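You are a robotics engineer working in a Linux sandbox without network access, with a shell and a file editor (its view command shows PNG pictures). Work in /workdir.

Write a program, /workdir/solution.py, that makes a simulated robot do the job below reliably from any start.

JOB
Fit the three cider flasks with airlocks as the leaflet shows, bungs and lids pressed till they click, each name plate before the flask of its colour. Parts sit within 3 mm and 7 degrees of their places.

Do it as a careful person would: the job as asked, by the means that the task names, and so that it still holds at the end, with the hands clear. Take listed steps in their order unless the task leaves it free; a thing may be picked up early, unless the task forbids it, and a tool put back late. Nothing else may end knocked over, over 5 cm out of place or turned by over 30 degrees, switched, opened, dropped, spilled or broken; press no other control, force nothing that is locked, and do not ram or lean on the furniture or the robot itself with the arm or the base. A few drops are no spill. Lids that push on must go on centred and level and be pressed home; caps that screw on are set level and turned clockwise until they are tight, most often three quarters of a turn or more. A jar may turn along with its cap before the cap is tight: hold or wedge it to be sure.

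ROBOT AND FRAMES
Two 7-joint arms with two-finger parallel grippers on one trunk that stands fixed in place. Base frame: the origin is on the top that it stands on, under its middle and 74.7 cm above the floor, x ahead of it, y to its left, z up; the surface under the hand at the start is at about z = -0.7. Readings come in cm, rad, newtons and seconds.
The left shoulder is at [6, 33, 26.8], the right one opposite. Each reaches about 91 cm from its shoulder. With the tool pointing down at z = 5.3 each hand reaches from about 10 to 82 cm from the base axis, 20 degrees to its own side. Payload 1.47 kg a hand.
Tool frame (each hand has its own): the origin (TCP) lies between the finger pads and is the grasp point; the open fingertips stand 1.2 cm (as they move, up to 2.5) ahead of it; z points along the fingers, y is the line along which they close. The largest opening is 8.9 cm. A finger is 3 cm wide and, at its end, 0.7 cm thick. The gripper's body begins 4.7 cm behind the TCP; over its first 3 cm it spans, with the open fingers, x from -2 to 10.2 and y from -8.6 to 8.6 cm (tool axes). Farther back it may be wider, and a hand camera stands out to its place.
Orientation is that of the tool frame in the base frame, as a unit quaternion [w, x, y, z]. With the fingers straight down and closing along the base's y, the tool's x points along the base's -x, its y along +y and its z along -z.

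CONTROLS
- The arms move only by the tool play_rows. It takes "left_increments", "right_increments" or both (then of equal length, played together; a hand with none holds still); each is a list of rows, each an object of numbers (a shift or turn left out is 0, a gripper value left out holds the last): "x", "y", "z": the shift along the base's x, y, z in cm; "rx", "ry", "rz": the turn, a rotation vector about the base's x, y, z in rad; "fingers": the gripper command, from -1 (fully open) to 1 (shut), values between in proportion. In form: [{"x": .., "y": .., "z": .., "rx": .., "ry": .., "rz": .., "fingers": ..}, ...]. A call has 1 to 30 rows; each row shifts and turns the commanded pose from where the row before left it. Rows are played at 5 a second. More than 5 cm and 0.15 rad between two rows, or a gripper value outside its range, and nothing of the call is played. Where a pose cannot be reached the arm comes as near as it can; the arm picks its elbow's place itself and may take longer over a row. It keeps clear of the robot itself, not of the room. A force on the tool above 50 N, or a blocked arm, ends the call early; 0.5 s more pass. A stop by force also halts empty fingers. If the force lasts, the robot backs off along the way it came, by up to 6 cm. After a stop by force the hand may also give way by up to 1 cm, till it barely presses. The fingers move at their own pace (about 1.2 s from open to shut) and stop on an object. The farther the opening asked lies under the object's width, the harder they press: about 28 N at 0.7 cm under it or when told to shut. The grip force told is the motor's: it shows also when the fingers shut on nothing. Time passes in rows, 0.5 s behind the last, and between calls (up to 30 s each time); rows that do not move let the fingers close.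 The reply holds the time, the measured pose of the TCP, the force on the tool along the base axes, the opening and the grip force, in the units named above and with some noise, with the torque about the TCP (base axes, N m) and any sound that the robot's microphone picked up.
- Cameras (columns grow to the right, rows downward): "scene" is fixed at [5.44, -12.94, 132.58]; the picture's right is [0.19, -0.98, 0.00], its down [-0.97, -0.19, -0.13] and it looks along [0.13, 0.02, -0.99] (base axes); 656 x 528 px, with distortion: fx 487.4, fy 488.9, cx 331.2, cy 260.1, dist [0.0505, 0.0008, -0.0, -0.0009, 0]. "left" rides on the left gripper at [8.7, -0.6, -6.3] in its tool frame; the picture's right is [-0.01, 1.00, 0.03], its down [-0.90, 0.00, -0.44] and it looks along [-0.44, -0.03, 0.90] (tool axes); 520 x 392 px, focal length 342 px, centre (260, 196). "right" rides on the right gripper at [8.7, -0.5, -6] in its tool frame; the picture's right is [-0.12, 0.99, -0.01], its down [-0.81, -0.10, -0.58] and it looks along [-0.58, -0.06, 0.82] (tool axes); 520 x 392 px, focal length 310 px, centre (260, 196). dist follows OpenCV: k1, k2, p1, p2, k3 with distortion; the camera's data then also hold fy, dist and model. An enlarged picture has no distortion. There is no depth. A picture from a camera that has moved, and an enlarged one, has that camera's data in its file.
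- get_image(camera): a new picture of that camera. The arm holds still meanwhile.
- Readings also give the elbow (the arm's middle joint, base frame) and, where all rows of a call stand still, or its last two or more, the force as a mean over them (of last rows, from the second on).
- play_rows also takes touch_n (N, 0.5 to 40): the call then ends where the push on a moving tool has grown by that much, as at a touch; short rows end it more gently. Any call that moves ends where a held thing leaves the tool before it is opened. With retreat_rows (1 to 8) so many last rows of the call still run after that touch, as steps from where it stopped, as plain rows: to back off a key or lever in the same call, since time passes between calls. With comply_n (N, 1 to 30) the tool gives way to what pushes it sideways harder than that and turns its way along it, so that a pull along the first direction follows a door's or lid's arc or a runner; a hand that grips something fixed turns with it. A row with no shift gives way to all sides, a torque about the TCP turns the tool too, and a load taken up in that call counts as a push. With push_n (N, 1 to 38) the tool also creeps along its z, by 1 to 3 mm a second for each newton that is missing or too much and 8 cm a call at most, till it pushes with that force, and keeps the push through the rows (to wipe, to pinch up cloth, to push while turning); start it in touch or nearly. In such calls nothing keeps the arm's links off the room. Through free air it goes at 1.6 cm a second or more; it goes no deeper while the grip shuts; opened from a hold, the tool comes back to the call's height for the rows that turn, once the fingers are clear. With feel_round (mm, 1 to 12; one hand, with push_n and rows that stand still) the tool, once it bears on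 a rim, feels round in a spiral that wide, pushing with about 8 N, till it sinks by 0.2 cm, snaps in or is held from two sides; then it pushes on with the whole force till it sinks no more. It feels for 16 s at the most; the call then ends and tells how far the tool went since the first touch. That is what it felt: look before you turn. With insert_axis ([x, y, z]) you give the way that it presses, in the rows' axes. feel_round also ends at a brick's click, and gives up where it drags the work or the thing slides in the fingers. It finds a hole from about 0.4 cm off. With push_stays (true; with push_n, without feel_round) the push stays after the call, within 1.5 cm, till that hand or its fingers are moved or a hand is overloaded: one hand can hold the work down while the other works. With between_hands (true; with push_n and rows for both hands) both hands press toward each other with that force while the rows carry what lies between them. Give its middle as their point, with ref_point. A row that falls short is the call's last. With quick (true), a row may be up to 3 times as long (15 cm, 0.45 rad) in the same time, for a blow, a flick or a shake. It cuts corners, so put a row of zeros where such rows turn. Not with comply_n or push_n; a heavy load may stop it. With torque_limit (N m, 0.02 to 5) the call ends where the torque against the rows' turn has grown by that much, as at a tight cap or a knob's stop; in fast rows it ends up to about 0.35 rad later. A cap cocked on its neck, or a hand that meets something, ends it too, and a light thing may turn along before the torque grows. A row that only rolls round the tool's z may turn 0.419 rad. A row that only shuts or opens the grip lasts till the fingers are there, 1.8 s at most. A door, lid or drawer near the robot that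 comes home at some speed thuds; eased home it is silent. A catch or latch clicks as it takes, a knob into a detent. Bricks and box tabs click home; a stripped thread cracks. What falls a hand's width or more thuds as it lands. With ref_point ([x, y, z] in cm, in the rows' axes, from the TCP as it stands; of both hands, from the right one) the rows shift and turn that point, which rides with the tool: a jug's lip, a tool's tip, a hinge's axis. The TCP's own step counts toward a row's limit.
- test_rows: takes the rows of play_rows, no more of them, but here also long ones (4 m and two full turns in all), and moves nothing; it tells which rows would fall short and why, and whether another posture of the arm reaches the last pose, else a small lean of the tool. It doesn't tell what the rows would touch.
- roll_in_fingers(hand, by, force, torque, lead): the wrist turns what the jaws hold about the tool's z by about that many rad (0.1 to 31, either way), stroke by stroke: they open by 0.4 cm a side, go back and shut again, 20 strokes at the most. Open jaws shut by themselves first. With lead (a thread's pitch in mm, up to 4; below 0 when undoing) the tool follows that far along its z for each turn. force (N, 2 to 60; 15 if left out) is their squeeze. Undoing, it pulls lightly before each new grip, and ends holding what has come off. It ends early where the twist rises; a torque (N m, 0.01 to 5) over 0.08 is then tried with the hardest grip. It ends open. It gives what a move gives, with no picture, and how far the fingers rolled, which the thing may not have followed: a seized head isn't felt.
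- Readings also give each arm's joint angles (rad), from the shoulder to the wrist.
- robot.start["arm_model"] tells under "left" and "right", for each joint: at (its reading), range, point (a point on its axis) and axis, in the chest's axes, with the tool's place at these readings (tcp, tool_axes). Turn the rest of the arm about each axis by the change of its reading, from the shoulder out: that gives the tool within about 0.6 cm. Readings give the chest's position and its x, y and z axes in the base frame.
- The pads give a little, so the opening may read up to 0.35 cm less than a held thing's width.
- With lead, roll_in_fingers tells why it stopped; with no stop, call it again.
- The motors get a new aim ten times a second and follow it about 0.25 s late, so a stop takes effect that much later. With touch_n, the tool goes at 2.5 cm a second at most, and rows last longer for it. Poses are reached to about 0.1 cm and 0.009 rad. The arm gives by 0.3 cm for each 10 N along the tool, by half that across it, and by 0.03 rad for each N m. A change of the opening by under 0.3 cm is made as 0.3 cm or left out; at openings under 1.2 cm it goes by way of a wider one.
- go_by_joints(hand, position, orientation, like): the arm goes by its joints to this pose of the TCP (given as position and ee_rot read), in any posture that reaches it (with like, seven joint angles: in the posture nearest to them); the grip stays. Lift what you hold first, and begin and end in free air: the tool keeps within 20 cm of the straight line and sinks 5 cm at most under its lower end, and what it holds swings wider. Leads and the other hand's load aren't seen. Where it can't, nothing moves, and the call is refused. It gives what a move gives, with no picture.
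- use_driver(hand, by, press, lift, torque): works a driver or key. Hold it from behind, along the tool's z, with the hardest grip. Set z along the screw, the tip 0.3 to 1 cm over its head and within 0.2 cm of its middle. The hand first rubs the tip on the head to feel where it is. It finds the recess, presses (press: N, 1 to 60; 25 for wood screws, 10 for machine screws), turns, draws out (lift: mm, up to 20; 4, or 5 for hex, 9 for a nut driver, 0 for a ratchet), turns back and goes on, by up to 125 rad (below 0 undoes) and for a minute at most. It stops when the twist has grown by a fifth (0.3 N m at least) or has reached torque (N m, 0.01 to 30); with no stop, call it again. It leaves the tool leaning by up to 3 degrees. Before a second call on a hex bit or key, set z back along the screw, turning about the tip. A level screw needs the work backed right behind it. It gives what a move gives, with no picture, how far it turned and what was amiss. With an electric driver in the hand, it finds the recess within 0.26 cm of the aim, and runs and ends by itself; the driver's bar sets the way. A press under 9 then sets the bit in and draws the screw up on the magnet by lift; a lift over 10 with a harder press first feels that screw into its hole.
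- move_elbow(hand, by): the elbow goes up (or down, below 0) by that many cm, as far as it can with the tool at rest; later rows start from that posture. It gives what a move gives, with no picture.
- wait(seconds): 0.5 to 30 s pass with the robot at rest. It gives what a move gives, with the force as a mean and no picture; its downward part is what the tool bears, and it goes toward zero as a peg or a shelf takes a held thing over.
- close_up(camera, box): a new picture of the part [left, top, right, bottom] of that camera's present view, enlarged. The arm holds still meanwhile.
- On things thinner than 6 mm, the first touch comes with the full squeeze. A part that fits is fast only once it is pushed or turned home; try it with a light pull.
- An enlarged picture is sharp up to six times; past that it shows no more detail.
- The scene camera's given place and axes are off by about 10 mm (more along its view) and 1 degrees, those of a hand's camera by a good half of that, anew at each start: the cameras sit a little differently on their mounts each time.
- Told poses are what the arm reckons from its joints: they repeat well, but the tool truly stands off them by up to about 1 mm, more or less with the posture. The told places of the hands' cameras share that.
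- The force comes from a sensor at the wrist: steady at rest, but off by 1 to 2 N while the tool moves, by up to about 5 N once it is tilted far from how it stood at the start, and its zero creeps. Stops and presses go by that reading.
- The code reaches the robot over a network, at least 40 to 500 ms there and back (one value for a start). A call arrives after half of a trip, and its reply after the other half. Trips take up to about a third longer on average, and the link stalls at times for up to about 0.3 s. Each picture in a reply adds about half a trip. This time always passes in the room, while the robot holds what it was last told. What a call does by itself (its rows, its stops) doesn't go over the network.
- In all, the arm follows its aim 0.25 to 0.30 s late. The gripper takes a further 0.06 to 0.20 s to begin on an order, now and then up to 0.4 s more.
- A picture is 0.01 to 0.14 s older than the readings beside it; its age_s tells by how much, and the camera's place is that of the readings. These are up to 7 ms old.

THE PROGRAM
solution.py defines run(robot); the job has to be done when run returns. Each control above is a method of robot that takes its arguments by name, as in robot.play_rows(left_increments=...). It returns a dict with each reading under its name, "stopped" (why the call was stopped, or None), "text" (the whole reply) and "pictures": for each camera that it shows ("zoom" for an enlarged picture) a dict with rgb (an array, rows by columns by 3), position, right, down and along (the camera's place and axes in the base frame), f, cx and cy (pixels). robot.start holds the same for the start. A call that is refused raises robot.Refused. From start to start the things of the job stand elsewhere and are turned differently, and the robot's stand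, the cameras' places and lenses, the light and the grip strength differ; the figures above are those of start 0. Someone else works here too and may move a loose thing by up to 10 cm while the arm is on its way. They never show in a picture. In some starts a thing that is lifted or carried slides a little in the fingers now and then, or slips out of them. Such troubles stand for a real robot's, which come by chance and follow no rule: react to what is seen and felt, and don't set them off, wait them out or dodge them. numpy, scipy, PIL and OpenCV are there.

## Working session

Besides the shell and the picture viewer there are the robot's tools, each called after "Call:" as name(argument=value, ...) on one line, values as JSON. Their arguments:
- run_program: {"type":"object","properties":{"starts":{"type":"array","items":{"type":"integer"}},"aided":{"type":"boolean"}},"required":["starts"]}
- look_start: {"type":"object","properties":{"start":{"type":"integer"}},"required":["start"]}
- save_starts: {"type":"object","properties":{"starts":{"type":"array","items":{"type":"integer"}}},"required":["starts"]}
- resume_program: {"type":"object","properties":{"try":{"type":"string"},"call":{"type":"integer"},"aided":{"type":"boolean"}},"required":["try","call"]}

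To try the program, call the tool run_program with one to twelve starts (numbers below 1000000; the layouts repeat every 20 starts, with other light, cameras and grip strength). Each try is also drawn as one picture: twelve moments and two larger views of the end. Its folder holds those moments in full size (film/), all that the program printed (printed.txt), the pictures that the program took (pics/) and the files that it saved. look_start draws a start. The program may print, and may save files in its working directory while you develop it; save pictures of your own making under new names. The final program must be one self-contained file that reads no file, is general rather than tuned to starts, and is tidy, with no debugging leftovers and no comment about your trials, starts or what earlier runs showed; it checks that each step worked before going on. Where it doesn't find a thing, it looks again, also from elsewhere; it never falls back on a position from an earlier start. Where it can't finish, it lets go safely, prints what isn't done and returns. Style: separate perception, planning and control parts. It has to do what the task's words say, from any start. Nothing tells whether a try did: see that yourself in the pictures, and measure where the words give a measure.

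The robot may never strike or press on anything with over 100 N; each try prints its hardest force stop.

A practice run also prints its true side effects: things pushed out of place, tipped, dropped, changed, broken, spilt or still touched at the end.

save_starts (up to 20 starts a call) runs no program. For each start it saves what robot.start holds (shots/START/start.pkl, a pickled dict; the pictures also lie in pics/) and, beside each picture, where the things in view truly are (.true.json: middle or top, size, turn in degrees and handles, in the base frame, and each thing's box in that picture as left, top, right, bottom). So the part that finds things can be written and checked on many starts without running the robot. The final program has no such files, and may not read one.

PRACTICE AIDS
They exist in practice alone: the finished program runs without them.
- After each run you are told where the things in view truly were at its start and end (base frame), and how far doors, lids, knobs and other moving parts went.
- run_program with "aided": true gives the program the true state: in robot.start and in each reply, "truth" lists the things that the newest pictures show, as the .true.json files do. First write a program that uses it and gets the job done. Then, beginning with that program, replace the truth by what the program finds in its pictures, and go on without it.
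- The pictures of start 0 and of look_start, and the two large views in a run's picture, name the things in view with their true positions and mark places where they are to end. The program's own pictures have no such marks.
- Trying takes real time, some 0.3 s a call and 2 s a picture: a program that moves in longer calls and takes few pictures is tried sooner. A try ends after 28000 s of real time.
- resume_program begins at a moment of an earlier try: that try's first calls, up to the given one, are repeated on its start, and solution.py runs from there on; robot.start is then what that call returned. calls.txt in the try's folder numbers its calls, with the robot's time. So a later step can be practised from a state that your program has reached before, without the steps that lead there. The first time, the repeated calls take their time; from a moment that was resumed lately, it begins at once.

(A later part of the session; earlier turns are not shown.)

```bash
cd /workdir; cat src/20_perception.py src/25_finding.py
```

```text
# ======================================================================================
# Perception: pictures, and fitting the edges of a model to them
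# ======================================================================================

EDGE_CONTRAST = 0.08  # the relative change of colour at which an edge counts half
EDGE_NOISE = 1.5  # px
MODEL_ERROR = 0.06
BALL = unit(np.array([step for step in itertools.product((-1, 0, 1), repeat=3) if any(step)], float))


def ramp(values, zero, one):
    return np.clip((values - zero) / (one - zero), 0, 1)


def sampled(image, pixels):
    """An image's values at a two-dimensional array of pixel positions."""
    return cv2.remap(image, pixels.astype(np.float32), None, cv2.INTER_LINEAR, borderMode=cv2.BORDER_REPLICATE)


def tints_of(rgb):
    """Redness, yellowness and brightness on a logarithmic scale, along the last axis."""
    red, green, blue = np.moveaxis(np.log(rgb + np.float32(8)), -1, 0)
    return np.stack([red - green, green - blue, (red + green + blue) / 3], axis=-1)


class View:
    """A picture from a hand's camera, with the robot as it stood at that moment."""

    def __init__(self, picture, arm, robot_spheres):
        self.rgb = np.asarray(picture["rgb"], np.float32)
        self.size = self.rgb.shape[1::-1]
        self.focal, self.centre = picture["f"], np.array([picture["cx"], picture["cy"]]) - 0.5
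        self.arm, self.told_pose = arm, camera_pose(picture)
        self.tool = self.told_pose @ inverse(arm.mount)
        self.fingers = Thing(finger_shape(arm.opening), self.tool)
        self.robot_distance = np.full(self.rgb.shape[:2], np.inf, np.float32)
        self.chances = {}  # by kind of part, how likely each pixel is to show one
        distances = length(robot_spheres[:, :3] - self.eye) - robot_spheres[:, 3]
        for index in np.argsort(-distances):
            *centre, radius = robot_spheres[index]
            self.paint(self.robot_distance, centre + (radius + 1.4) * BALL, distances[index])

    @property
    def pose(self):
        return self.told_pose @ self.arm.mount_error

    @property
    def eye(self):
        return self.pose[:3, 3]

    @property
    def rays(self):
        pixels = np.stack(np.meshgrid(*map(np.arange, self.size)), axis=-1)
        return (pixels - self.centre) / self.focal @ self.pose[:3, :2].T + self.pose[:3, 2]

    def zoom(self, thing):
        """How many pixels a centimetre of a thing spans."""
        return self.focal / length(thing.middle - self.eye)

    def project(self, points):
        pose = self.pose
        local = (points - pose[:3, 3]) @ pose[:3, :3]
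        return self.centre + self.focal * local[..., :2] / np.maximum(local[..., 2:], 0.5)

    def paint(self, image, corners, value):
        if ((corners - self.eye) @ self.pose[:3, 2]).max() > 2:
            cv2.fillConvexPoly(image, cv2.convexHull(np.int32(self.project(corners) * 8)), value, shift=3)

    def silhouette(self, things, grown=0):
        mask = np.zeros(self.rgb.shape[:2], np.uint8)
        for thing in things:
            for solid in thing.shape.solids:
                self.paint(mask, thing.to_world(solid.corners), 1)
        return cv2.dilate(mask, np.ones((2 * grown + 1,) * 2, np.uint8)) > 0

    def uncovered(self, things):
        """The pixels that show neither the robot nor any of the things."""
        return np.isinf(self.robot_distance) & ~self.silhouette([self.fingers], 6) & ~self.silhouette(things, 2)

    def shows(self, points, screens=()):
        """Whether each point is in the picture, and behind neither an arm nor one of the screens."""
        eye, pixels = self.eye, self.project(points)
        shown = np.all((pixels > 3) & (pixels < np.subtract(self.size, 4)), axis=1)
        columns, rows = pixels[shown].round().astype(int).T
        shown[shown] = self.robot_distance[rows, columns] > length(points[shown] - eye)
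        rays = unit(points - eye)
        for screen in screens:
            near = shown & (length(np.cross(rays, screen.middle - eye)) < screen.radius + 0.2)
            if near.any():
                shown[near] = ~screen.hides(eye, points[near], 0.1)
        return shown

    @property
    def tints(self):
        return tints_of(cv2.GaussianBlur(self.rgb, (0, 0), 0.8))

    def seen_from_above(self, image, frame, cells, pitch):
        """An image of this view laid out on a grid in the xy plane of a frame; rows run along y."""
        lens = np.array([[self.focal, 0, self.centre[0]], [0, self.focal, self.centre[1]], [0, 0, 1]])
        to_pixels = lens @ (inverse(self.pose) @ frame)[:3, [0, 1, 3]] * (pitch, pitch, 1)
        return cv2.warpPerspective(np.float32(image), to_pixels, cells, flags=cv2.INTER_LINEAR | cv2.WARP_INVERSE_MAP)


def freedom(shifts=(), turns=(), growth=0.0):
    """The ways in which a thing may be off: rows of shift, turn and growth, each as large as is usual."""
    rows = [[*shift, 0, 0, 0, 0] for shift in shifts] + [[0, 0, 0, *turn, 0] for turn in turns]
    rows = np.array(rows + [[0, 0, 0, 0, 0, 0, growth]])
    return rows[rows.any(axis=1)]


def sliding(shift, turn=0.0, rise=0.0, growth=0.0):
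    """The freedom of a thing that stands on something level."""
    return freedom([shift * X, shift * Y, rise * Z], [turn * Z], growth)


def varied(thing, change):
    middle = thing.middle
    pose = shifted(middle + change[:3]) @ turned(change[3:6]) @ shifted(-middle) @ thing.pose
    return replace(thing, pose=pose, scale=thing.scale * np.exp(change[6]))


class Trace:
    """The edges of a thing that a view shows, and the picture's edges across each of them."""

    def __init__(self, thing, view, screens, reach):
        points, tangents = thing.edges(view.eye, 4 / view.zoom(thing))
        screens = [screen for screen in (*screens, view.fingers) if screen.shape is not thing.shape
                   or length(screen.middle - thing.middle) > 0.5 * thing.radius]
        shown = view.shows(points, screens)
        self.share_shown = shown.sum() / max(len(shown), 1)
        points, tangents = points[shown], tangents[shown]
        pixels = view.project(points)
        along = unit(view.project(points + 0.01 * tangents) - pixels)
        across = along[:, ::-1] * (1, -1)
        moved = view.project(points[:, None] + 0.01 * np.eye(3)) - pixels[:, None]
        rates = np.einsum("nij,nj->ni", moved, across) / 0.01
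        growth = np.einsum("ni,ni->n", points - thing.pose[:3, 3], rates)
        self.thing_rates = np.column_stack([rates, np.cross(points - thing.middle, rates), growth])
        axes = view.pose[:3, :3]
        self.camera_rates = -np.hstack([rates @ axes, np.cross(points - view.eye, rates) @ axes])
        self.strengths = self.offsets = np.zeros((0, 2 * reach + 1), np.float32)
        if len(points):
            self.find_edges(view.rgb, view.chances.get(thing.shape), pixels, along, across, reach)

    def find_edges(self, rgb, chances, pixels, along, across, reach):
        """Edges count less where the thing's colour is on neither side of them."""
        steps = np.arange(-reach - 2, reach + 3)
        lines = pixels[:, None] + steps[:, None] * across[:, None]
        before, on, after = (sampled(rgb, lines + side * along[:, None]) for side in (-1, 0, 1))
        colours = (before + on + after) / 3
        slopes = length(colours[:, 2:] - colours[:, :-2])
        left, middle, right = slopes[:, :-2], slopes[:, 1:-1], slopes[:, 2:]
        peaks = (middle > left) & (middle >= right)
        contrast = np.maximum(middle - length(after - before)[:, 2:-2], 0) / (length(colours[:, 2:-2]) + 40)
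        self.strengths = peaks * contrast / (contrast + EDGE_CONTRAST)
        if chances is not None:
            self.strengths *= ramp(cv2.dilate(sampled(chances, lines), np.ones((1, 7), np.uint8)), -0.2, 0.5)[:, 2:-2]
        self.offsets = steps[2:-2] + peaks * (right - left) / np.maximum(2 * (2 * middle - left - right), 1e-6)

    def matches(self, width, change=np.zeros(7)):
        """For each sample, the offset and merit of the best edge within about width px of where a change puts it."""
        expected = (self.thing_rates @ change)[:, None]
        merits = self.strengths * np.exp(-0.5 * ((self.offsets - expected) / width) ** 2)
        best = np.arange(len(merits)), merits.argmax(axis=1)
        return self.offsets[best], merits[best]


def best_change(thing, views, screens, free, finest):
    """The change of a thing that puts most of its edges on edges of the pictures."""
    zoom = max(view.zoom(thing) for view in views)
    sway = zoom * (length(free[:, :3]) + 0.6 * thing.radius * length(free[:, 3:])).max()
    reach = int(np.clip(3 * sway, 5, 90))
    traces = [Trace(thing, view, screens, reach) for view in views]
    strengths = np.vstack([trace.strengths for trace in traces])
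    if len(strengths) < 8:
        return np.zeros(7)
    rates = np.float32(np.vstack([trace.thing_rates for trace in traces]) @ free.T)
    stride = 1 + len(rates) // 300
    strengths, rates = np.pad(strengths[::stride], ((0, 0), (1, 1))), rates[::stride]
    chance, count = np.random.default_rng(0), 20 * len(free) ** 2
    guesses, spread = np.zeros((1, len(free))), 1.3
    for _ in range(5):
        fresh = np.resize(guesses, (count, len(free))) + spread * chance.normal(size=(count, len(free)))
        guesses, spread = np.vstack([guesses, fresh]), spread * 0.5
        width = max(finest, 0.4 * sway * spread)
        evidence = cv2.dilate(strengths, np.ones((1, 2 * int(0.7 * width) + 1), np.uint8))
        evidence = cv2.GaussianBlur(evidence, (2 * int(2 * width) + 1, 1), 0.7 * width)
        evidence[:, [0, -1]] = 0
        columns = np.clip(np.float32(guesses) @ rates.T + reach + 1.5, 0, 2 * reach + 2).astype(np.int32)
        scores = evidence[np.arange(len(rates)), columns].mean(axis=1) * (1 - 0.01 * length(guesses) ** 2)
        guesses = guesses[np.argsort(-scores)[:count // 16]]
    return guesses[0] @ free


def settle(thing, views, screens, free, widths=(2.5, 1.5, 1.2)):
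    """Draws a thing that is nearly right onto the edges of the pictures, by least squares."""
    for width in widths:
        traces = [Trace(thing, view, screens, int(3 * width)) for view in views]
        offsets, merits = np.hstack([trace.matches(width) for trace in traces])
        rates = np.vstack([trace.thing_rates for trace in traces]) @ free.T
        weighted = rates.T * merits / EDGE_NOISE ** 2
        thing = varied(thing, np.linalg.solve(weighted @ rates + np.eye(len(free)), weighted @ offsets) @ free)
    return thing


def model_blur(thing, views):
    """How many pixels the edges may be off because the model is not exact."""
    return max([1.0] + [view.zoom(thing) * MODEL_ERROR for view in views])


def fit(thing, views, screens, free, blur=1.0):
    """Searches for a thing within its freedom; with more blur, the views may disagree more."""
    blur *= model_blur(thing, views)
    rough = varied(thing, best_change(thing, views, screens, free, blur))
    return settle(rough, views, screens, free, np.multiply((2.5, 1.5, 1.2), blur))


def support(thing, views, screens, blur=1.0):
    """How well the pictures show the thing's edges where it is thought to be, from 0 to 1."""
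    width = 1.2 * blur * model_blur(thing, views)
    merits = np.concatenate([Trace(thing, view, screens, int(3 * width)).matches(width)[1] for view in views])
    return merits.sum() / (len(merits) + 10)


def best_fit(guesses, views, screens, free, blur=1.0):
    """The guess that can be fitted to the views best, and its support."""
    def rated(things):
        return max(((thing, support(thing, views, screens, blur)) for thing in things), key=lambda pair: pair[1])

    best, _ = rated([fit(guess, views, screens, free, blur) for guess in guesses])
    return rated([best, fit(best, views, screens, 0.5 * free, blur)])


def share_shown(thing, views, screens):
    """How many whole sights of a thing the views add up to."""
    return sum(Trace(thing, view, screens, 1).share_shown for view in views)


def calibrate(landmark, views, screens, rise=0.4):
    """Corrects the cameras' mounts so that all views agree on a standing landmark, and returns it.

    Its height may be off by about rise.
    """
    arms = list({view.arm: None for view in views})
    usual, free = np.array([0.5, 0.5, 0.5, 0.01, 0.01, 0.01]), sliding(1.2, 0.05, rise, 0.04)
    for leeway, width in ((1.2, 3), (0.8, 3), (0.5, 2), (0, 4), (0, 2), (0, 1.5), (0, 1.2)):
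        errors = [np.concatenate(difference(np.eye(4), arm.mount_error)) / usual for arm in arms]
        pull = -np.concatenate([*errors, np.zeros(len(free))])
        normal = np.eye(len(pull))
        for view in views:
            loose = sliding(leeway, 0.02 * leeway, leeway)
            change = best_change(landmark, [view], screens, loose, 2.0) if leeway else np.zeros(7)
            trace = Trace(landmark, view, screens, int(3 * width + 40 * leeway))
            offsets, merits = trace.matches(width, change)
            rates = np.hstack([trace.camera_rates * usual, trace.thing_rates @ free.T])
            columns = np.r_[6 * arms.index(view.arm) + np.arange(6), -len(free):0]
            weighted = rates.T * merits / EDGE_NOISE ** 2
            normal[np.ix_(columns, columns)] += weighted @ rates
            pull[columns] += weighted @ offsets
        steps = np.linalg.solve(normal, pull)
        for arm, step in zip(arms, steps[:-len(free)].reshape(-1, 6) * usual):
            arm.mount_error = arm.mount_error @ shifted(step[:3]) @ turned(step[3:])
        landmark = varied(landmark, steps[-len(free):] @ free)
    return landmark


# ======================================================================================
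# Perception: finding the things on the table
# ======================================================================================

MAP_CORNER = np.array([-40.0, -120.0, 0.0])
MAP_SIZE = np.array([170, 240])


@dataclass
class World:
    """What is known of the bench and the things on it."""

    rack: Thing = None
    fixtures: list = field(default_factory=list)
    loose: list = field(default_factory=list)
    fitted: dict = field(default_factory=dict)  # by kind and flask
    losses: list = field(default_factory=list)  # places where something has gone missing

    @property
    def table(self):
        return self.rack.pose[2, 3] if self.rack else -0.5

    def over_bench(self, points):
        """Whether each point is over the bench and clear of its borders."""
        offsets = np.abs(carried(inverse(self.rack.pose), points) - BENCH.middle)
        return np.all(offsets[..., :2] < BENCH.solids[0].half[:2] - 3, axis=-1)

    def bench_grid(self, pitch):
        """Points on the bench, clear of its borders."""
        (left, front, _), (right, back, _) = BENCH.corners.min(axis=0) + 4, BENCH.corners.max(axis=0) - 4
        x, y = np.meshgrid(np.arange(left, right + 1, pitch), np.arange(front, back + 1, pitch))
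        return carried(self.rack.pose, np.stack([x, y, 0 * x], axis=-1))

    def floor_at(self, spot):
        """The height of the bench at a spot, or that of the low thing which stands there."""
        heights = self.table + np.arange(0, 6, 0.1)
        column = spot * (1, 1, 0) + np.outer(heights + 0.05, Z)
        room = np.min([thing.distance(column) for thing in [self.rack, *self.parts(BLOCK, REST)]], axis=0)
        return heights[np.argmax(room > 0)]

    def things(self, but=()):
        known = [self.rack, *self.fixtures, *self.loose, *self.fitted.values()]
        return [thing for thing in known if thing and thing not in but]

    def screens(self):
        """The things that can hide something on the bench."""
        return [thing for thing in self.things() if thing.shape is not WALL]

    def parts(self, *kinds):
        return [thing for thing in self.loose if thing.shape in kinds]

    def missing(self, shape):
        """How many things of a shape have yet to be found."""
        return (len(FLASK_XS) if shape in AIRLOCK else 1) - sum(thing.shape is shape for thing in self.things())

    def without(self, thing):
        return replace(self, loose=[other for other in self.loose if other is not thing])

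    def admit(self, things):
        """Takes in things, in their order, as long as any of their shape are missing."""
        for thing in things:
            if self.missing(thing.shape) and thing not in self.loose:
                self.loose.append(thing)

    def lose(self, thing):
        self.loose = self.without(thing).loose
        self.losses.append(np.append(thing.middle[:2], self.table + 2))

    def has_loss_near(self, spot):
        return any(length(spot - loss) < 20 for loss in self.losses)

    def seat(self, kind, flask):
        """A part of a kind as it is to end up at a flask."""
        return replace(self.rack, shape=kind,
                       pose=self.rack.pose @ shifted(self.rack.scale * np.array([FLASK_XS[flask], *kind.seat])))


def mean_of_views(layers, weights):
    """A weighted mean that fades where no view has any weight."""
    return sum(layer * weight for layer, weight in zip(layers, weights)) / (sum(weights) + np.float32(1))


def peaks_of(scores, count, apart):
    """Rows and columns of the highest cells that have no higher one near them."""
    tops = np.argwhere((scores >= cv2.dilate(scores, np.ones((apart, apart), np.uint8))) & (scores > 0))
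    return tops[np.argsort(-scores[tuple(tops.T)])[:count]]


def edge_map(views, masks, height):
    """The edges that the views agree on at a height, as the cosine and sine of twice their direction."""
    frame, fine, layers, weights = shifted(MAP_CORNER + (-0.25, -0.25, height)), tuple(2 * MAP_SIZE), [], []
    for view, mask in zip(views, masks):
        plan = view.seen_from_above(cv2.GaussianBlur(view.rgb, (0, 0), 1.0), frame, fine, 0.5)
        dx, dy = (cv2.Sobel(plan, -1, *order) / (4 * length(plan) + 160)[..., None] for order in ((1, 0), (0, 1)))
        doubled = np.stack([(dy * dy - dx * dx).sum(axis=2), -2 * (dx * dy).sum(axis=2)], axis=-1)
        doubled /= (length(doubled) + (2 * EDGE_CONTRAST) ** 2)[..., None]
        weight = cv2.erode(view.seen_from_above(mask, frame, fine, 0.5), np.ones((5, 5), np.uint8))
        layers.append(cv2.resize(doubled, tuple(MAP_SIZE), interpolation=cv2.INTER_AREA))
        weights.append(cv2.resize(weight, tuple(MAP_SIZE), interpolation=cv2.INTER_AREA)[..., None])
    edges = mean_of_views(layers, weights)
    return cv2.GaussianBlur(edges, (0, 0), 0.9) - cv2.GaussianBlur(edges, (0, 0), 3.0)


def outline_matches(model, views, masks, headings=full_circle(72), count=80):
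    """Copies of a thing that stands at the origin, put where its level edges agree best with the views."""
    points, tangents = model.edges(model.middle + (0, -20, 300))
    level = np.abs(tangents[:, 2]) < 0.1
    edges = np.hstack([points, tangents])[level]
    tiers = np.round(edges[:, 2] / 1.2)
    maps = {tier: edge_map(views, masks, edges[tiers == tier, 2].mean()) for tier in np.unique(tiers)}
    half, spins, scores = int(length(points[:, :2]).max()) + 2, turned(Z, headings), []
    for spin in spins:
        x, y, _, dx, dy, _ = carried_edges(spin, edges).T
        cells = np.round([y, x]).astype(int) + half
        scores.append(np.zeros(MAP_SIZE[::-1], np.float32))
        doubled = [dx * dx - dy * dy, 2 * dx * dy]
        for (tier, agreed), (channel, wanted) in itertools.product(maps.items(), enumerate(doubled)):
            kernel = np.zeros((2 * half + 1,) * 2, np.float32)
            np.add.at(kernel, tuple(cells), wanted * (tiers == tier))
            scores[-1] += cv2.filter2D(agreed[..., channel], -1, kernel, borderType=cv2.BORDER_CONSTANT)
    best_spins = np.argmax(scores, axis=0)
    return [replace(model, pose=shifted(MAP_CORNER + (column, row, 0)) @ spins[best_spins[row, column]] @ model.pose)
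            for row, column in peaks_of(np.max(scores, axis=0), count, 7)]


def find_rack(views, arms, screens):
    """The rack, with the cameras calibrated on it, or None. Its bench is the top that the arms stand on."""
    for arm in arms:
        arm.mount_error = np.eye(4)
    feet = np.array([arm.shoulder * (1, 1, 0) for arm in arms])
    masks = [view.uncovered(screens) for view in views]
    guesses = [guess for guess in outline_matches(resting(RACK, 1.0, np.eye(4), -0.5), views, masks)
               if Thing(BENCH, guess.pose).distance(feet).max() < 1.5]
    if not guesses:
        return None
    rack, _ = best_fit(guesses[:8], views, screens, sliding(1.2, 0.05, 0.3, 0.04), 2.5)
    rack = calibrate(rack, views, screens)
    return rack if support(rack, views, screens) > 0.5 and share_shown(rack, views, screens) > 0.8 else None


def match_plates(views, world):
    """For each flask, the name plate that has the colour of its band; None if the views leave doubt."""
    rack, normals, tints = world.rack, level_direction(full_circle(36)), []
    for x in FLASK_XS:
        band = rack.to_world((FLASK_WIDTH / 2 + 0.15) * normals + (x, FLASK_Y, LABEL_HEIGHT))
        colours = []
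        for view in views:
            facing = np.sum(unit(view.eye - band) @ rack.pose[:3, :3] * normals, axis=1)
            shown = view.shows(band, [*world.screens(), view.fingers]) & (facing > 0.25)
            colours += list(sampled(view.rgb, view.project(band)[None])[0, shown])
        if len(colours) < 5:
            return None
        tints.append(np.median(tints_of(np.array(colours)), axis=0)[:2])
    misfits = {plates: np.sum(np.subtract(tints, [plate.tint[:2] for plate in plates]) ** 2)
               for plates in itertools.permutations(PLATES)}
    best, second, *_ = sorted(misfits, key=misfits.get)
    return best if misfits[second] - misfits[best] > 0.2 else None


def least_seen(views, world, wanted, tried, hints):
    """A list with the middle of a large part of the bench that the views show less often than wanted, if any.

    Places near the hints come first.
    """
    grid = world.bench_grid(2.0) + Z
    cells = grid.reshape(-1, 3)
    sights = sum(view.shows(cells, [*world.screens(), view.fingers]) * ramp(length(cells - view.eye), 110, 75)
                 for view in views)
    need = ramp(sights + np.zeros(len(cells)), wanted, 0) ** 2
    need *= np.min([thing.distance(cells) - 1.5 for thing in world.things()]
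                   + [length(cells - spot) - 8 for spot in tried], axis=0) > 0
    scores = need * cv2.GaussianBlur(need.reshape(grid.shape[:2]), (0, 0), 6).ravel()
    scores *= (scores > 0.04 / wanted) * (1 + sum(10 * ramp(length(cells - hint), 45, 10) for hint in hints))
    return [cells[scores.argmax()]] if scores.any() else []


def is_upright(part):
    return part.pose[2, 2] > 0.8


def turned_over(part, turn):
    """A part turned about its middle, by a rotation given in its own frame."""
    middle = part.scale * part.shape.middle
    return replace(part, pose=part.pose @ shifted(middle) @ turn @ shifted(-middle))


def resting(shape, scale, attitude, floor, spot=(0, 0)):
    """A thing that lies in an attitude on a floor of some height, with its middle over a spot."""
    thing = Thing(shape, attitude, scale)
    x, y = spot[:2] - thing.middle[:2]
    return replace(thing, pose=shifted((x, y, floor - thing.corners[:, 2].min())) @ attitude)
```

```bash
cd /workdir; cat src/27_parts.py src/28_near.py
```

```text
# ======================================================================================
# Perception: finding the parts
# ======================================================================================

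LEAST_LIKENESS = 0.2
GOOD_LIKENESS = 0.38
SURE_LIKENESS = 0.52
MOUTH_DARKNESS = 0.5  # how much darker than its rim the mouth of a bell is at least


def on_bench(view, world):
    """The pixels that show where a part can lie, or one that is not known yet."""
    rays = view.rays
    spots = view.eye + rays * ((world.table + 1 - view.eye[2]) / np.minimum(rays[..., 2:], -0.05))
    inside = world.over_bench(spots)
    tall = [thing for thing in world.screens() if thing.shape not in (BLOCK, REST, RACK)]
    return inside & view.uncovered([*tall, replace(world.rack, shape=Shape("flasks", RACK.solids[1:]))])


def colour_chances(view, world):
    """For each kind, the chance that a pixel has its colour and not that of the wood or of anything else."""
    def odds(tint, spread):
        return np.exp(-0.5 * length((tints - np.float32(tint)) / np.float32(spread)) ** 2)

    if not view.chances:
        tints, bench = view.tints, on_bench(view, world)
        wood = np.median(tints[bench] if bench.mean() > 0.02 else tints.reshape(-1, 3), axis=0)
        against = odds(wood, (0.07, 0.1, 0.45)) + 0.02
        view.chances = {kind: 1 - against / (against + odds(kind.tint + wood * Z, kind.tint_spread)) for kind in KINDS}
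    return view.chances


def likeness(part, views, world):
    """How well the views agree with a part's edges and colour, from 0 to 1."""
    inside, beside = [[0.0]], [[0.0]]
    for view in views:
        chances, seen = colour_chances(view, world)[part.shape], view.uncovered([])
        rim = int(view.zoom(part)) + 2
        inside.append(chances[seen & view.silhouette([part])])
        beside.append(chances[seen & view.silhouette([part], rim) & ~view.silhouette([part], 1)])
    colour = np.concatenate(inside).mean() * ramp(np.concatenate(beside).mean(), 1.1, 0.3)
    return support(part, views, world.things()) * np.sqrt(colour)


def likely_spots(kind, views, masks, world):
    """Places over the bench where the views show a patch of a kind's colour."""
    frame, cells = shifted(MAP_CORNER + (world.table + 0.6 * kind.height) * Z), tuple(2 * MAP_SIZE)
    patches, weights = [], []
    for view, mask in zip(views, masks):
        plan = view.seen_from_above(colour_chances(view, world)[kind] * mask, frame, cells, 0.5)
        patches.append(np.maximum(cv2.GaussianBlur(plan, (0, 0), 3.0) - 1.5 * cv2.blur(plan, (25, 25)), 0))
        weights.append(view.seen_from_above(mask, frame, cells, 0.5))
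    scores = mean_of_views(patches, weights) + 0.3 * np.max(patches, axis=0) - 0.04
    return [carried(frame, (column / 2, row / 2, 0)) for row, column in peaks_of(scores, 12, 9)]


def attitudes(kind):
    """The ways in which a part can rest, in groups that differ in tilt; the upright ones come first."""
    if not kind.is_round:
        return [turned(Z, full_circle(9) / 2), turned(Z, full_circle(3) / 4) @ turned(X, -np.pi / 2)]
    return [turned(Z, full_circle(10 if tilt % 180 else 1)) @ turned(X, -np.radians(tilt)) for tilt in (0, *kind.tilts)]


def best_views(thing, views, world, share=0.6):
    """The three sharpest views that show a good share of a thing."""
    views = sorted(views, key=lambda view: -view.zoom(thing))
    showing = (view for view in views
               if view.shows(thing.corners).any() and share_shown(thing, [view], world.things()) > share)
    return list(itertools.islice(showing, 3))


def name_upright(plate, views):
    """A fallen plate, turned about its middle so that its name reads the right way up."""
    face = np.mgrid[-1.9:2:0.1, 0:1, -1.9:2:0.1].reshape(3, -1).T
    ink = np.zeros(len(face))
    for view in views:
        points = plate.to_world(face + plate.shape.middle + np.copysign(0.4, plate.to_local(view.eye)[1]) * Y)
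        colours = sampled(view.rgb, view.project(points)[None])[0]
        ink += length(colours - np.median(colours, axis=0))
    spins = turned(Y, full_circle(4))
    heights = face @ spins[:, :3, 2].T + plate.shape.middle[2]
    return turned_over(plate, spins[np.argmax(ink @ ramp(np.abs(heights - NAME_HEIGHT), 0.9, 0.3))])


def mouth_at_foot(bell, views):
    """A bell, turned end for end if that puts its foot where the views show its dark mouth."""
    rings, evidence = np.multiply.outer((0.4, 1.1), level_direction(full_circle(16))), 0.0
    for view in views:
        facing = unit(view.eye - bell.middle) @ bell.pose[:3, 2]
        colours = sampled(view.rgb, view.project(bell.to_world(rings + BELL.height * (facing > 0) * Z)))
        middle, rim = np.median(tints_of(colours)[..., 2], axis=1)
        evidence += facing * ramp(abs(facing), 0.2, 0.5) * (rim - middle - MOUTH_DARKNESS)
    return turned_over(bell, turned(X, np.pi)) if evidence > 0 else bell


def right_way_round(part, views):
    """Settles which end of a part is which, where its outline does not tell."""
    if part.shape is BELL:
        return mouth_at_foot(part, views)
    return part if part.shape.is_round or is_upright(part) else name_upright(part, views)


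def accounts(kind, spot, views, world):
    """For each tilt at which a part can rest, the one that best fits the views near a spot, and its likeness."""
    size = world.rack.scale
    views = best_views(resting(kind, size, np.eye(4), world.floor_at(spot), spot), views, world)
    for group in attitudes(kind) if views else ():
        in_block = not kind.is_round and group[0, 2, 2] > 0.5
        floors = {world.table + BLOCK_FLOOR} if in_block else {world.table, world.floor_at(spot)}
        guesses = [resting(kind, size, attitude, floor, spot) for attitude in group for floor in floors]
        part, _ = best_fit(guesses, views, world.things(), sliding(0.9, 0.2 if len(group) > 1 else 0.0))
        if share_shown(part, views, world.things()) > 0.5:
            part = right_way_round(part, views)
            yield part, likeness(part, views, world)


def propped_up(guesses, views, world):
    """The best account of a part that lies askew on something or leans against it, and its likeness.

    Its height is left as guessed unless there are several views.
    """
    rise = 0.8 * (len(views) > 1)
    raised = [replace(guess, pose=shifted(height * Z) @ guess.pose) for guess in guesses for height in {0, 2 * rise}]
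    part, _ = best_fit(raised, views, world.things(), freedom([0.8 * X, 0.8 * Y, rise * Z], 0.25 * np.eye(3)))
    part = right_way_round(part, views)
    return part, likeness(part, views, world) * (part.corners[:, 2].min() > world.table - 0.4)


def part_at(kind, spot, views, world):
    """The part of a kind that the views show near a spot, and its likeness.

    In doubt it stands upright, unless something has gone missing nearby.
    """
    may_have_fallen = world.has_loss_near(spot)
    best, score, guesses = None, 0.0, []
    for part, like in accounts(kind, spot, views, world):
        guesses.append(part)
        if like > (1.3 if best and is_upright(best) and not may_have_fallen else 1.0) * score:
            best, score = part, like
        if score > SURE_LIKENESS and not may_have_fallen:
            break
    if may_have_fallen and LEAST_LIKENESS / 2 < score < SURE_LIKENESS:
        views = best_views(best, views, world)
        part, like = propped_up(guesses, views, world) if len(views) > 1 else (None, 0.0)
        if like > max(1.3 * score, GOOD_LIKENESS):
            return part, like
    return best, score


def parts_at_seats(kind, views, world):
    """The parts of a kind that lie on seats over which something has been lost, each with its likeness."""
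    found = {}
    for flask in range(len(FLASK_XS)):
        seat = world.seat(kind, flask)
        if (kind, flask) not in world.fitted and any(length((seat.middle - loss)[:2]) < 6 for loss in world.losses):
            if seen := best_views(seat, views, world, 0.4):
                part, like = propped_up([seat], seen, world)
                found |= {part: like} if like > LEAST_LIKENESS else {}
    return found


def explained(part, others, views):
    """Whether most of what the views show of a part is accounted for by others."""
    bodies = [view.silhouette([part]) for view in views]
    shared = sum((body & view.silhouette(others)).sum() for body, view in zip(bodies, views))
    return shared >= 0.45 * np.sum(bodies)


def find_parts(kinds, views, world):
    """The parts of some kinds that the views show besides the known ones, each with its likeness, the surest first."""
    masks = [on_bench(view, world) for view in views]
    found, kept = {}, {}
    for kind in sorted(kinds, key=lambda kind: (not kind.is_round, kind is CUP)):
        found |= parts_at_seats(kind, views, world)
        for spot in likely_spots(kind, views, masks, world):
            if not any(like > SURE_LIKENESS and length(part.middle - spot) < 2.5 for part, like in found.items()):
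                part, like = part_at(kind, spot, views, world)
                if like > LEAST_LIKENESS:
                    found[part] = like
    for part in sorted(found, key=found.get, reverse=True):
        if not explained(part, [*kept, *world.parts(*KINDS)], best_views(part, views, world, 0.4)):
            kept[part] = found[part]
    return kept


def furniture_guesses(shape, views, world):
    """Poses in which the leaflet, the block or the rest might stand."""
    size, screens = world.rack.scale, world.screens()
    if shape is BLOCK:
        return [Thing(BLOCK, at_level(plate.pose, world.table) @ shifted(slot * size * X), size)
                for plate in world.parts(*PLATES) if is_upright(plate) for slot in BLOCK_SLOTS]
    masks = [view.uncovered(screens) for view in views]
    if shape is LEAFLET:
        model = resting(LEAFLET, 1.0, world.rack.pose, world.table)
        guesses = outline_matches(model, views, masks, np.radians(np.arange(-30, 31, 3)))
    else:
        models = [resting(REST, size, turned(X, roll), world.table) for roll in (0, np.pi / 2)]
        guesses = itertools.chain(*zip(*(outline_matches(model, views, masks) for model in models)))
    return [guess for guess in guesses if world.over_bench(0.7 * guess.corners + 0.3 * guess.middle).all()][:10]


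def overlap(thing, other):
    return min(other.distance(thing.corners).min(), thing.distance(other.corners).min()) < -1


def find_furniture(shape, views, world):
    """The best match for the leaflet, the block or the rest, with its likeness; a single sight counts less."""
    found, screens = {}, world.screens()
    for guess in furniture_guesses(shape, views, world):
        if seen := best_views(guess, views, world, 0.3 if shape is LEAFLET else 0.5):
            thing, score = best_fit([guess], seen, screens, sliding(1.2, 0.05, 0.1, 0.04 * (shape is LEAFLET)), 1.5)
            if not any(overlap(thing, other) for other in screens):
                found[thing] = score * (0.7 if shape is LEAFLET or len(seen) == 1 else 1.0)
    return dict(sorted(found.items(), key=lambda pair: -pair[1])[:1])


def take_stock(world, views):
    """Adds to the world what the views surely show. Returns the doubtful things, the likeliest first."""
    found = {}
    for shapes in ([LEAFLET], KINDS, [BLOCK], [REST]):
        if wanted := [shape for shape in shapes if world.missing(shape)]:
            found |= find_parts(wanted, views, world) if shapes is KINDS else find_furniture(*wanted, views, world)
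            world.admit([thing for thing, like in found.items() if like > GOOD_LIKENESS])
    return [thing for thing in sorted(found, key=found.get, reverse=True) if found[thing] <= GOOD_LIKENESS]


# ======================================================================================
# Perception: close looks
# ======================================================================================


def second_thoughts(part, like, view, world):
    """A part and its likeness, or another account of it that fits a close view clearly better."""
    rivals = dict(accounts(part.shape, part.middle, [view], world))
    askew, askew_like = propped_up([part, *rivals], [view], world)
    doubt = 1.5 if is_upright(part) and not world.has_loss_near(part.middle) else 1.15
    best = max([(part, 1.15 * like), *rivals.items(), (askew, askew_like / doubt)], key=lambda pair: pair[1])[0]
    return best, likeness(best, [view], world)


def follow_up(world, view, wanted):
    """Corrects a wanted part and the things near it by a fresh view, and forgets those that are gone."""
    colour_chances(view, world)
    for thing in sorted(world.loose, key=view.zoom, reverse=True):
        needed = 0.25 if thing is wanted else 0.7
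        if view.zoom(thing) > 10 and share_shown(thing, [view], world.screens()) > needed:
            is_part = thing.shape in KINDS
            can_turn = not (is_part and thing.shape.is_round and abs(thing.pose[2, 2]) > 0.8)
            seen, score = best_fit([thing], [view], world.screens(), sliding(0.4, 0.25 / thing.radius * can_turn))
            seen = right_way_round(seen, [view]) if thing is wanted else seen
            score = likeness(seen, [view], world) if is_part else score
            if thing is wanted and score < SURE_LIKENESS:
                seen, score = second_thoughts(seen, score, view, world.without(thing))
            if score < LEAST_LIKENESS:
                world.lose(thing)
            elif is_part:
                thing.pose = seen.pose


def has_stayed(part, view, world):
    """Whether a part is, for all that a view shows, where it was seen a moment ago."""
    if share_shown(part, [view], world.screens()) < 0.25:
        return True
    colour_chances(view, world)
    seen, _ = best_fit([part], [view], world.screens(), sliding(0.3))
    return length(seen.middle - part.middle) < 0.6 and likeness(seen, [view], world) > LEAST_LIKENESS / 2


def squeezed(part, view):
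    """A held part as it looks: the fingers flatten a rubber bung."""
    if part.shape is not BUNG:
        return part
    closing = inverse(part.pose) @ view.tool[:, 1]
    flattening = 1 - (view.arm.opening + PAD_GIVE) / np.ptp(part.corners @ view.tool[:3, 1])
    return replace(part, shape=BUNG.carried(np.eye(4) - flattening * np.outer(closing, closing)))


def find_held(part, view):
    """A part in the fingers, which may have slid or swung from where it was taken.

    The simplest account that fits is preferred. The size of a hard round part tells its distance, too.
    """
    if view.arm.opening < EDGE_ON_WIDTH:
        return part
    x, y, z = view.tool[:3, :3].T
    model, across = squeezed(part, view), unit(np.cross(y, part.middle - view.eye))
    steady, score = best_fit([model], [view], (), freedom([0.15 * across, 0.1 * y], 0.002 * np.eye(3)))
    slid, slid_score = best_fit([model], [view], (), freedom([0.6 * x, 0.1 * y, 0.6 * z], 0.002 * np.eye(3)))
    swung, swung_score = best_fit([model, slid], [view], (), freedom([0.6 * x, 0.1 * y, 0.6 * z], [0.2 * y]))
    has_slid = slid_score > 1.2 * score or abs((steady.middle - model.middle) @ across) > 0.2
    held = slid if has_slid and slid_score > 0.95 * score else steady
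    held = swung if swung_score > 1.2 * max(score, slid_score) else held
    if part.shape in (CUP, BELL, LID):
        held = settle(held, [view], (), freedom(0.3 * np.eye(3)), (2.5, 1.5, 1.2, 1.0))
    return replace(part, pose=held.pose)


def assembly(world):
    """The rack and what has been fitted to it, as one thing; the bells are hidden in their cups."""
    shapes = [RACK] + [kind.carried(shifted((FLASK_XS[flask], *kind.seat)))
                       for kind, flask in world.fitted if kind is not BELL]
    whole = Shape("assembly", [solid for shape in shapes for solid in shape.solids],
                  [mark for shape in shapes for mark in shape.marks])
    return replace(world.rack, shape=whole)


def find_standing(plate, view, world):
    """A plate that is known to stand upright between the fingers, but not how far along them."""
    colour_chances(view, world)
    along, across, _ = plate.pose[:3, :3].T
    guesses = [replace(plate, pose=shifted(shift * along) @ plate.pose) for shift in (0.0, -0.8, 0.8)]
    return best_fit(guesses, [view], (), freedom([0.5 * along, 0.1 * across]))[0]


def find_seated(seat, view, world):
    """The part that a view shows at or next to a seat, or None. In doubt it stands upright."""
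    colour_chances(view, world)
    offset = rack_offset(view, world, seat)
    expected = [replace(seat, pose=offset @ seat.pose)]
    part, score = best_fit(expected, [view], world.screens(), sliding(0.25))
    if seat.shape is not BELL:  # of which too little is in view to tell its height or tilt
        cocked, cocked_score = best_fit(expected, [view], world.screens(), freedom(0.3 * np.eye(3), 0.15 * np.eye(3)))
        part = cocked if cocked_score > 1.25 * score else part
    if likeness(part, [view], world) > LEAST_LIKENESS:
        return replace(part, pose=inverse(offset) @ part.pose)
    return None


def rack_offset(view, world, part):
    """The motion that takes the rack from where it is thought to be to where a view shows it behind a part.

    For a bell or a lid, only its cup counts. Down at the plates, too little is in view to tell the height.
    """
    if part.shape in (BELL, LID):
        cups = [world.seat(CUP, flask) for flask in range(len(FLASK_XS))]
        landmark, free = min(cups, key=lambda cup: length(cup.middle - part.middle)), sliding(0.2)
    else:
        landmark = assembly(world)
        free = freedom(0.2 * np.eye(3), 0.004 * np.eye(3)) if part.shape in AIRLOCK else sliding(0.15, 0.004)
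    return fit(landmark, [view], [part], free).pose @ inverse(landmark.pose)
```

```bash
cd /workdir; sed -n 1,300p src/40_control.py
```

```text
# ======================================================================================
# Control: the arms and their cameras
# ======================================================================================

TOUCH = 4.0  # the least force that is told from the sensor's noise
LEAST_STIFFNESS = 10.0  # of an outstretched arm, in N for each cm


class Setback(Exception):
    """A step did not work out; what comes next depends on what is then seen."""


class Refusal(Setback):
    """The robot has not begun a move."""


class Driver:
    """Moves one arm at a time, and keeps the other one out of its way."""

    def __init__(self, robot, world):
        self.robot, self.world = robot, world
        self.arms = [Arm(side, robot.start) for side in ("left", "right")]
        self.clicks = 0

    def other(self, arm):
        return self.arms[arm is self.arms[0]]

    def space(self, arm, opening, **details):
        return working_space(self.world, self.arms, arm, opening, **details)

    def call(self, control, **arguments):
        """Runs a control that moves, and takes in its readings."""
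        try:
            reply = getattr(self.robot, control)(**arguments)
        except self.robot.Refused as refusal:
            raise Refusal(f"{control} was refused: {refusal}") from refusal
        self.clicks += any(sound in str(reply.get("heard")) for sound in ("snap", "click"))
        for arm in self.arms:
            arm.read(reply)
        for arm in self.arms:
            if arm.load and not arm.is_gripping:  # the grip also slackens for a moment when a part slides
                arm.read(self.robot.wait(seconds=1.0))
            if arm.load and not arm.is_gripping:
                lost, arm.load = replace(arm.load, pose=arm.tool @ arm.load.pose), None
                self.world.lose(lost)
                raise Setback(f"the {lost.shape.name} has left the fingers")
        return reply

    def look(self, arm):
        picture = self.robot.get_image(camera=arm.side)["pictures"][arm.side]
        other = self.other(arm)
        return View(picture, arm, np.vstack([MAST, arm.link_spheres(arm.posture), other.spheres(other.posture)]))

    def play(self, arm, rows, **options):
        for first in range(0, len(rows), 30):
            reply = self.call("play_rows", **{f"{arm.side}_increments": rows[first:first + 30]}, **options)
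            if reply["stopped"]:
                break
        return reply

    def set_fingers(self, arm, opening):
        self.play(arm, [{"fingers": float(np.clip(1 - 2 * opening / FULL_OPENING, -1, 1))}] * 2)

    def move(self, arm, goal, stride=3.0, **options):
        """Takes the tool straight to a pose. Returns whether nothing stopped it."""
        poses = [arm.tool, *straight_line(arm.tool, goal, stride)]
        steps = [np.concatenate(difference(*pair)).tolist() for pair in itertools.pairwise(poses)]
        rows = [dict(zip(("x", "y", "z", "rx", "ry", "rz"), step)) for step in steps]
        return not self.play(arm, rows, **options)["stopped"]

    def ease(self, arm, goal):
        """The same slowly, and no farther than to a touch."""
        return self.move(arm, goal, 0.4, touch_n=TOUCH)

    def centre(self, arm, goal):
        """Nudges the tool about a pose until the held part stands right on its place.

        The joints take their aims in steps, so that each move ends a little off, and each in another way.
        """
        nudges = np.zeros((20, 3))
        for count in range(len(nudges)):
            error = carried(goal, arm.load.middle) - carried(arm.tool, arm.load.middle)
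            is_there = length(error[:2]) < 0.025 + 0.003 * count and abs(error[2]) < 0.1
            is_held_up = length(nudges.sum(axis=0)) > 0.35
            if is_there or is_held_up:
                break
            nudges[count] = 0.5 * error + 0.04 * (-1) ** (count // 2) * Z
            self.play(arm, [dict(zip("xyz", nudges[count].tolist()))])

    def arrive(self, arm, goal, gently=False, play=0.25):
        """Takes the tool through free air to a pose, and makes sure that it gets there."""
        for _ in range(3):
            unhindered = self.move(arm, goal, 0.5, touch_n=TOUCH) if gently else self.move(arm, goal)
            shift, turn = difference(arm.tool, goal)
            if length(shift) < play and length(turn) < 0.12 * play:
                return
            if not unhindered:
                break
        raise Setback(f"the {arm.side} hand is held up {length(shift):.1f} cm from its aim")

    def reach(self, arm, goal, gently=False):
        """The same on the way down to a part or a place, noting the way back."""
        arm.way_back.append(arm.tool)
        self.arrive(arm, goal, gently)

    def back_out(self, arm, keep=0):
        """Retraces the way by which the hand has come down, but for its first so many legs."""
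        for goal in arm.way_back[keep:][::-1]:
            self.arrive(arm, goal, play=0.8)
            arm.way_back.pop()

    def sink(self, arm, goal, force):
        """Goes straight down past the level of a pose until a force is met. Returns how far above it the tool ends.

        If the force is not met, what the arm has not followed of the move is taken back.
        """
        aim = at_level(arm.tool, goal[2, 3] - 0.4 - force / LEAST_STIFFNESS)
        if self.move(arm, aim, 0.25, touch_n=force):
            self.play(arm, [{"z": (arm.tool[2, 3] - aim[2, 3]).item() / 3}] * 3)
        return arm.tool[2, 3] - goal[2, 3]

    def swing(self, arm, posture):
        tool = arm.tool_at(posture)
        x, y, z, w = Rotation.from_matrix(tool[:3, :3]).as_quat().tolist()
        reply = self.call("go_by_joints", hand=arm.side, position=tool[:3, 3].tolist(),
                          orientation=[w, x, y, z], like=posture.tolist())
        if reply["stopped"]:
            raise Setback(reply["stopped"])

    def travel(self, arm, posture):
        """Takes an arm to a posture by its joints, at cruise level."""
        self.back_out(arm)
        other = self.other(arm)
        space = Space(self.world, arm, other.spheres(other.posture), arm.opening, arm.load)
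        for choice in range(3):
            for route in itertools.islice(space.routes(arm.posture, posture), choice, choice + 1):
                with suppress(Refusal):
                    for stop in route:
                        self.swing(arm, stop)
                    return
        arm.shunned.append(posture)
        raise Setback(f"the {arm.side} arm has no free way")

    def park(self, arm):
        if arm.way_back or np.abs(arm.posture - arm.parking).max() > 0.3:
            self.travel(arm, arm.parking)

    def bring(self, arm, posture):
        self.park(self.other(arm))
        self.travel(arm, posture)

    def enter(self, visit):
        self.bring(visit.arm, visit.entry_posture)
        self.reach(visit.arm, visit.look)


# ======================================================================================
# Control: looking round
# ======================================================================================

# Whence the rack is looked at: the bearing in its frame, the angle from the vertical, and the picture's top.
RACK_SIGHTS = np.radians([(0, 35, 90), (90, 40, 90), (180, 35, 90), (-90, 15, 0)])
MOST_LOOKS = 16  # in one search


class Scout:
    """Takes the pictures from which the world is known."""

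    def __init__(self, driver):
        self.driver, self.world, self.arms = driver, driver.world, driver.arms
        self.losses_searched = 0

    def look_at(self, target, direction, distance, upward=np.zeros(3), arms=None):
        """A list with a view of a target by the handiest arm; it is empty if no arm can take one."""
        for arm in arms or sorted(self.arms, key=lambda arm: abs(length((target - arm.shoulder)[:2]) - 35)):
            for posture in self.driver.space(arm, arm.opening).viewpoints(target, direction, distance, upward)[:9:8]:
                with suppress(Setback):
                    self.driver.bring(arm, posture)
                    return [self.driver.look(arm)]
        return []

    def locate_rack(self):
        """Looks out from high up until the rack is found. Returns the views."""
        headings, views = {arm: min(arm.heading, 25) for arm in self.arms}, []
        for turn, pitch in ((0, -12), (35, -12), (0, -30), (0, 10), (70, -12)):
            for arm in sorted(self.arms, key=lambda arm: -arm.tool[2, 3]):
                with suppress(Setback):
                    self.driver.bring(arm, lookout(arm, headings[arm] + turn, pitch))
                    arm.parking = arm.parking if turn else arm.posture
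                    views.append(self.driver.look(arm))
            self.world.rack = views and find_rack(views, self.arms, self.world.fixtures)
            if self.world.rack:
                return views
        raise Setback("the rack is not to be seen")

    def study_rack(self, views, swerve):
        """Adds views from all round the rack, and calibrates the cameras on it."""
        rack = self.world.rack
        for arm in sorted(self.arms, key=lambda arm: -length(arm.shoulder - rack.middle)):
            for bearing, slant, top in RACK_SIGHTS:
                direction = np.cos(slant) * Z + np.sin(slant) * level_direction(bearing + swerve)
                direction, upward = np.array([direction, level_direction(top)]) @ rack.pose[:3, :3].T
                views += self.look_at(rack.middle, direction, 46, upward, [arm])
        self.world.rack = calibrate(rack, views, self.world.screens())

    def feel_bench(self, views):
        """Finds the height of the bench by touch, and makes the cameras agree with it."""
        driver, world, opening, height = self.driver, self.world, 2.0, 1.2
        for visit in itertools.islice(bench_visits(world, self.arms, opening, height), 3):
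            with suppress(Setback):
                driver.set_fingers(visit.arm, opening)
                driver.enter(visit)
                driver.reach(visit.arm, visit.goal, gently=True)
                error = driver.sink(visit.arm, shifted(-height * Z) @ visit.goal, 1.5 * TOUCH)
                driver.back_out(visit.arm)
                if abs(error) < 0.7:
                    for thing in [world.rack, *world.loose]:
                        thing.pose = shifted(error * Z) @ thing.pose
                    world.rack = calibrate(world.rack, views, world.screens(), rise=0.0)
                    return

    def survey(self):
        """Finds the rack and all that lies about. Returns the kind of name plate for each flask."""
        world = self.world
        world.fixtures = [Thing(ARM_FOOT, shifted(arm.shoulder * (1, 1, 0))) for arm in self.arms]
        world.fixtures.append(Thing(MAST_FOOT, np.eye(4)))
        views = self.locate_rack()
        world.fixtures.append(Thing(WALL, world.rack.pose))
        for arm in self.arms:
            arm.parking = parking(world, arm)
        for swerve in (0.0, 0.6, -0.6):
            self.study_rack(views, swerve)
            if plates := match_plates(views, world):
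                self.search(list(views), FURNITURE)
                self.feel_bench(views)
                return plates
        raise Setback("the colours of the flasks can't be told apart")

    def search(self, views, furniture=()):
        """Looks over the bench until all parts, and any furniture asked for, are found or no place is left.

        It begins with two looks at each place where something has lately gone missing.
        """
        def looks_at(place, radius=6):
            return sum(length(place - spot) < radius for spot in tried)

        world, tried = self.world, []
        losses, self.losses_searched = world.losses[self.losses_searched:], len(world.losses)
        for count in range(MOST_LOOKS + 1):
            targets = [loss for loss in losses if looks_at(loss, 12) < 2]
            if not targets or count == MOST_LOOKS:
                doubtful = take_stock(world, views) if views else []
                world.admit([thing for thing in doubtful if thing.shape in KINDS and looks_at(thing.middle) > 2])
                wants_parts = any(map(world.missing, KINDS))
                unsure = [thing.middle for thing in doubtful
                          if world.missing(thing.shape) and looks_at(thing.middle) <= 2 * (thing.shape in KINDS)]
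                unseen = least_seen(views, world, 2.5 if wants_parts else 1.0, tried, losses)
                targets = unsure + unseen if count % 3 < 2 else unseen + unsure
                if count == MOST_LOOKS or not (targets and any(map(world.missing, [*KINDS, *furniture]))):
                    break
            tried.append(targets[0])
            away = unit((targets[0] - world.rack.middle) * (1, 1, 0))
            views += self.look_at(targets[0], Z + 0.2 * away + 0.3 * level_direction(2.4 * count), 46)
        world.admit(doubtful)


# ======================================================================================
# Control: moving the parts
# ======================================================================================

SEATING_PLAY = 0.35  # how far above its place a part may seem to stop and still be in it
SEEN_PLAY = 0.5  # and how far from it it may seem to the camera
CENTRE_PLAYS = (0.18, 0.25)  # the same for a part that nothing centres: at first, and once it has been set anew
SEEN_TILT = 0.12
HELD_PRESS = 28.0  # with more than this, a part slides in the fingers
BEFORE_SLOT = 0.8  # how far in front of its slot a plate is stood to be gripped anew


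class Fitter:
    """Carries out one transfer."""

    def __init__(self, driver, transfer):
        self.driver, self.world, self.transfer = driver, driver.world, transfer
        self.arm, self.kind, self.width = transfer.pick.arm, transfer.part.shape, transfer.grasp.width
        self.origin = transfer.pick

    def part_at(self, visit):
        """The part as it stands when the hand is at the goal of a visit."""
        return replace(self.transfer.part, pose=visit.goal @ inverse(self.transfer.grasp.pose))

    def has_room(self, visit, play):
        space = self.driver.space(self.arm, (self.width, self.width + play), ignore=[self.transfer.part])
        return space.hand_room(np.array([visit.above, visit.goal])).min() > -HAND_MARGIN

    def look_at_part(self, expected):
        """Returns the part's pose as it is seen now, provided that it is near the expected one."""
        part = self.transfer.part
        follow_up(self.world, self.driver.look(self.arm), part)
        seen = replace(part, pose=nearest_spin(part, expected))
        is_gone = part not in self.world.loose or length(seen.corners - expected.corners).max() > 1.2
```

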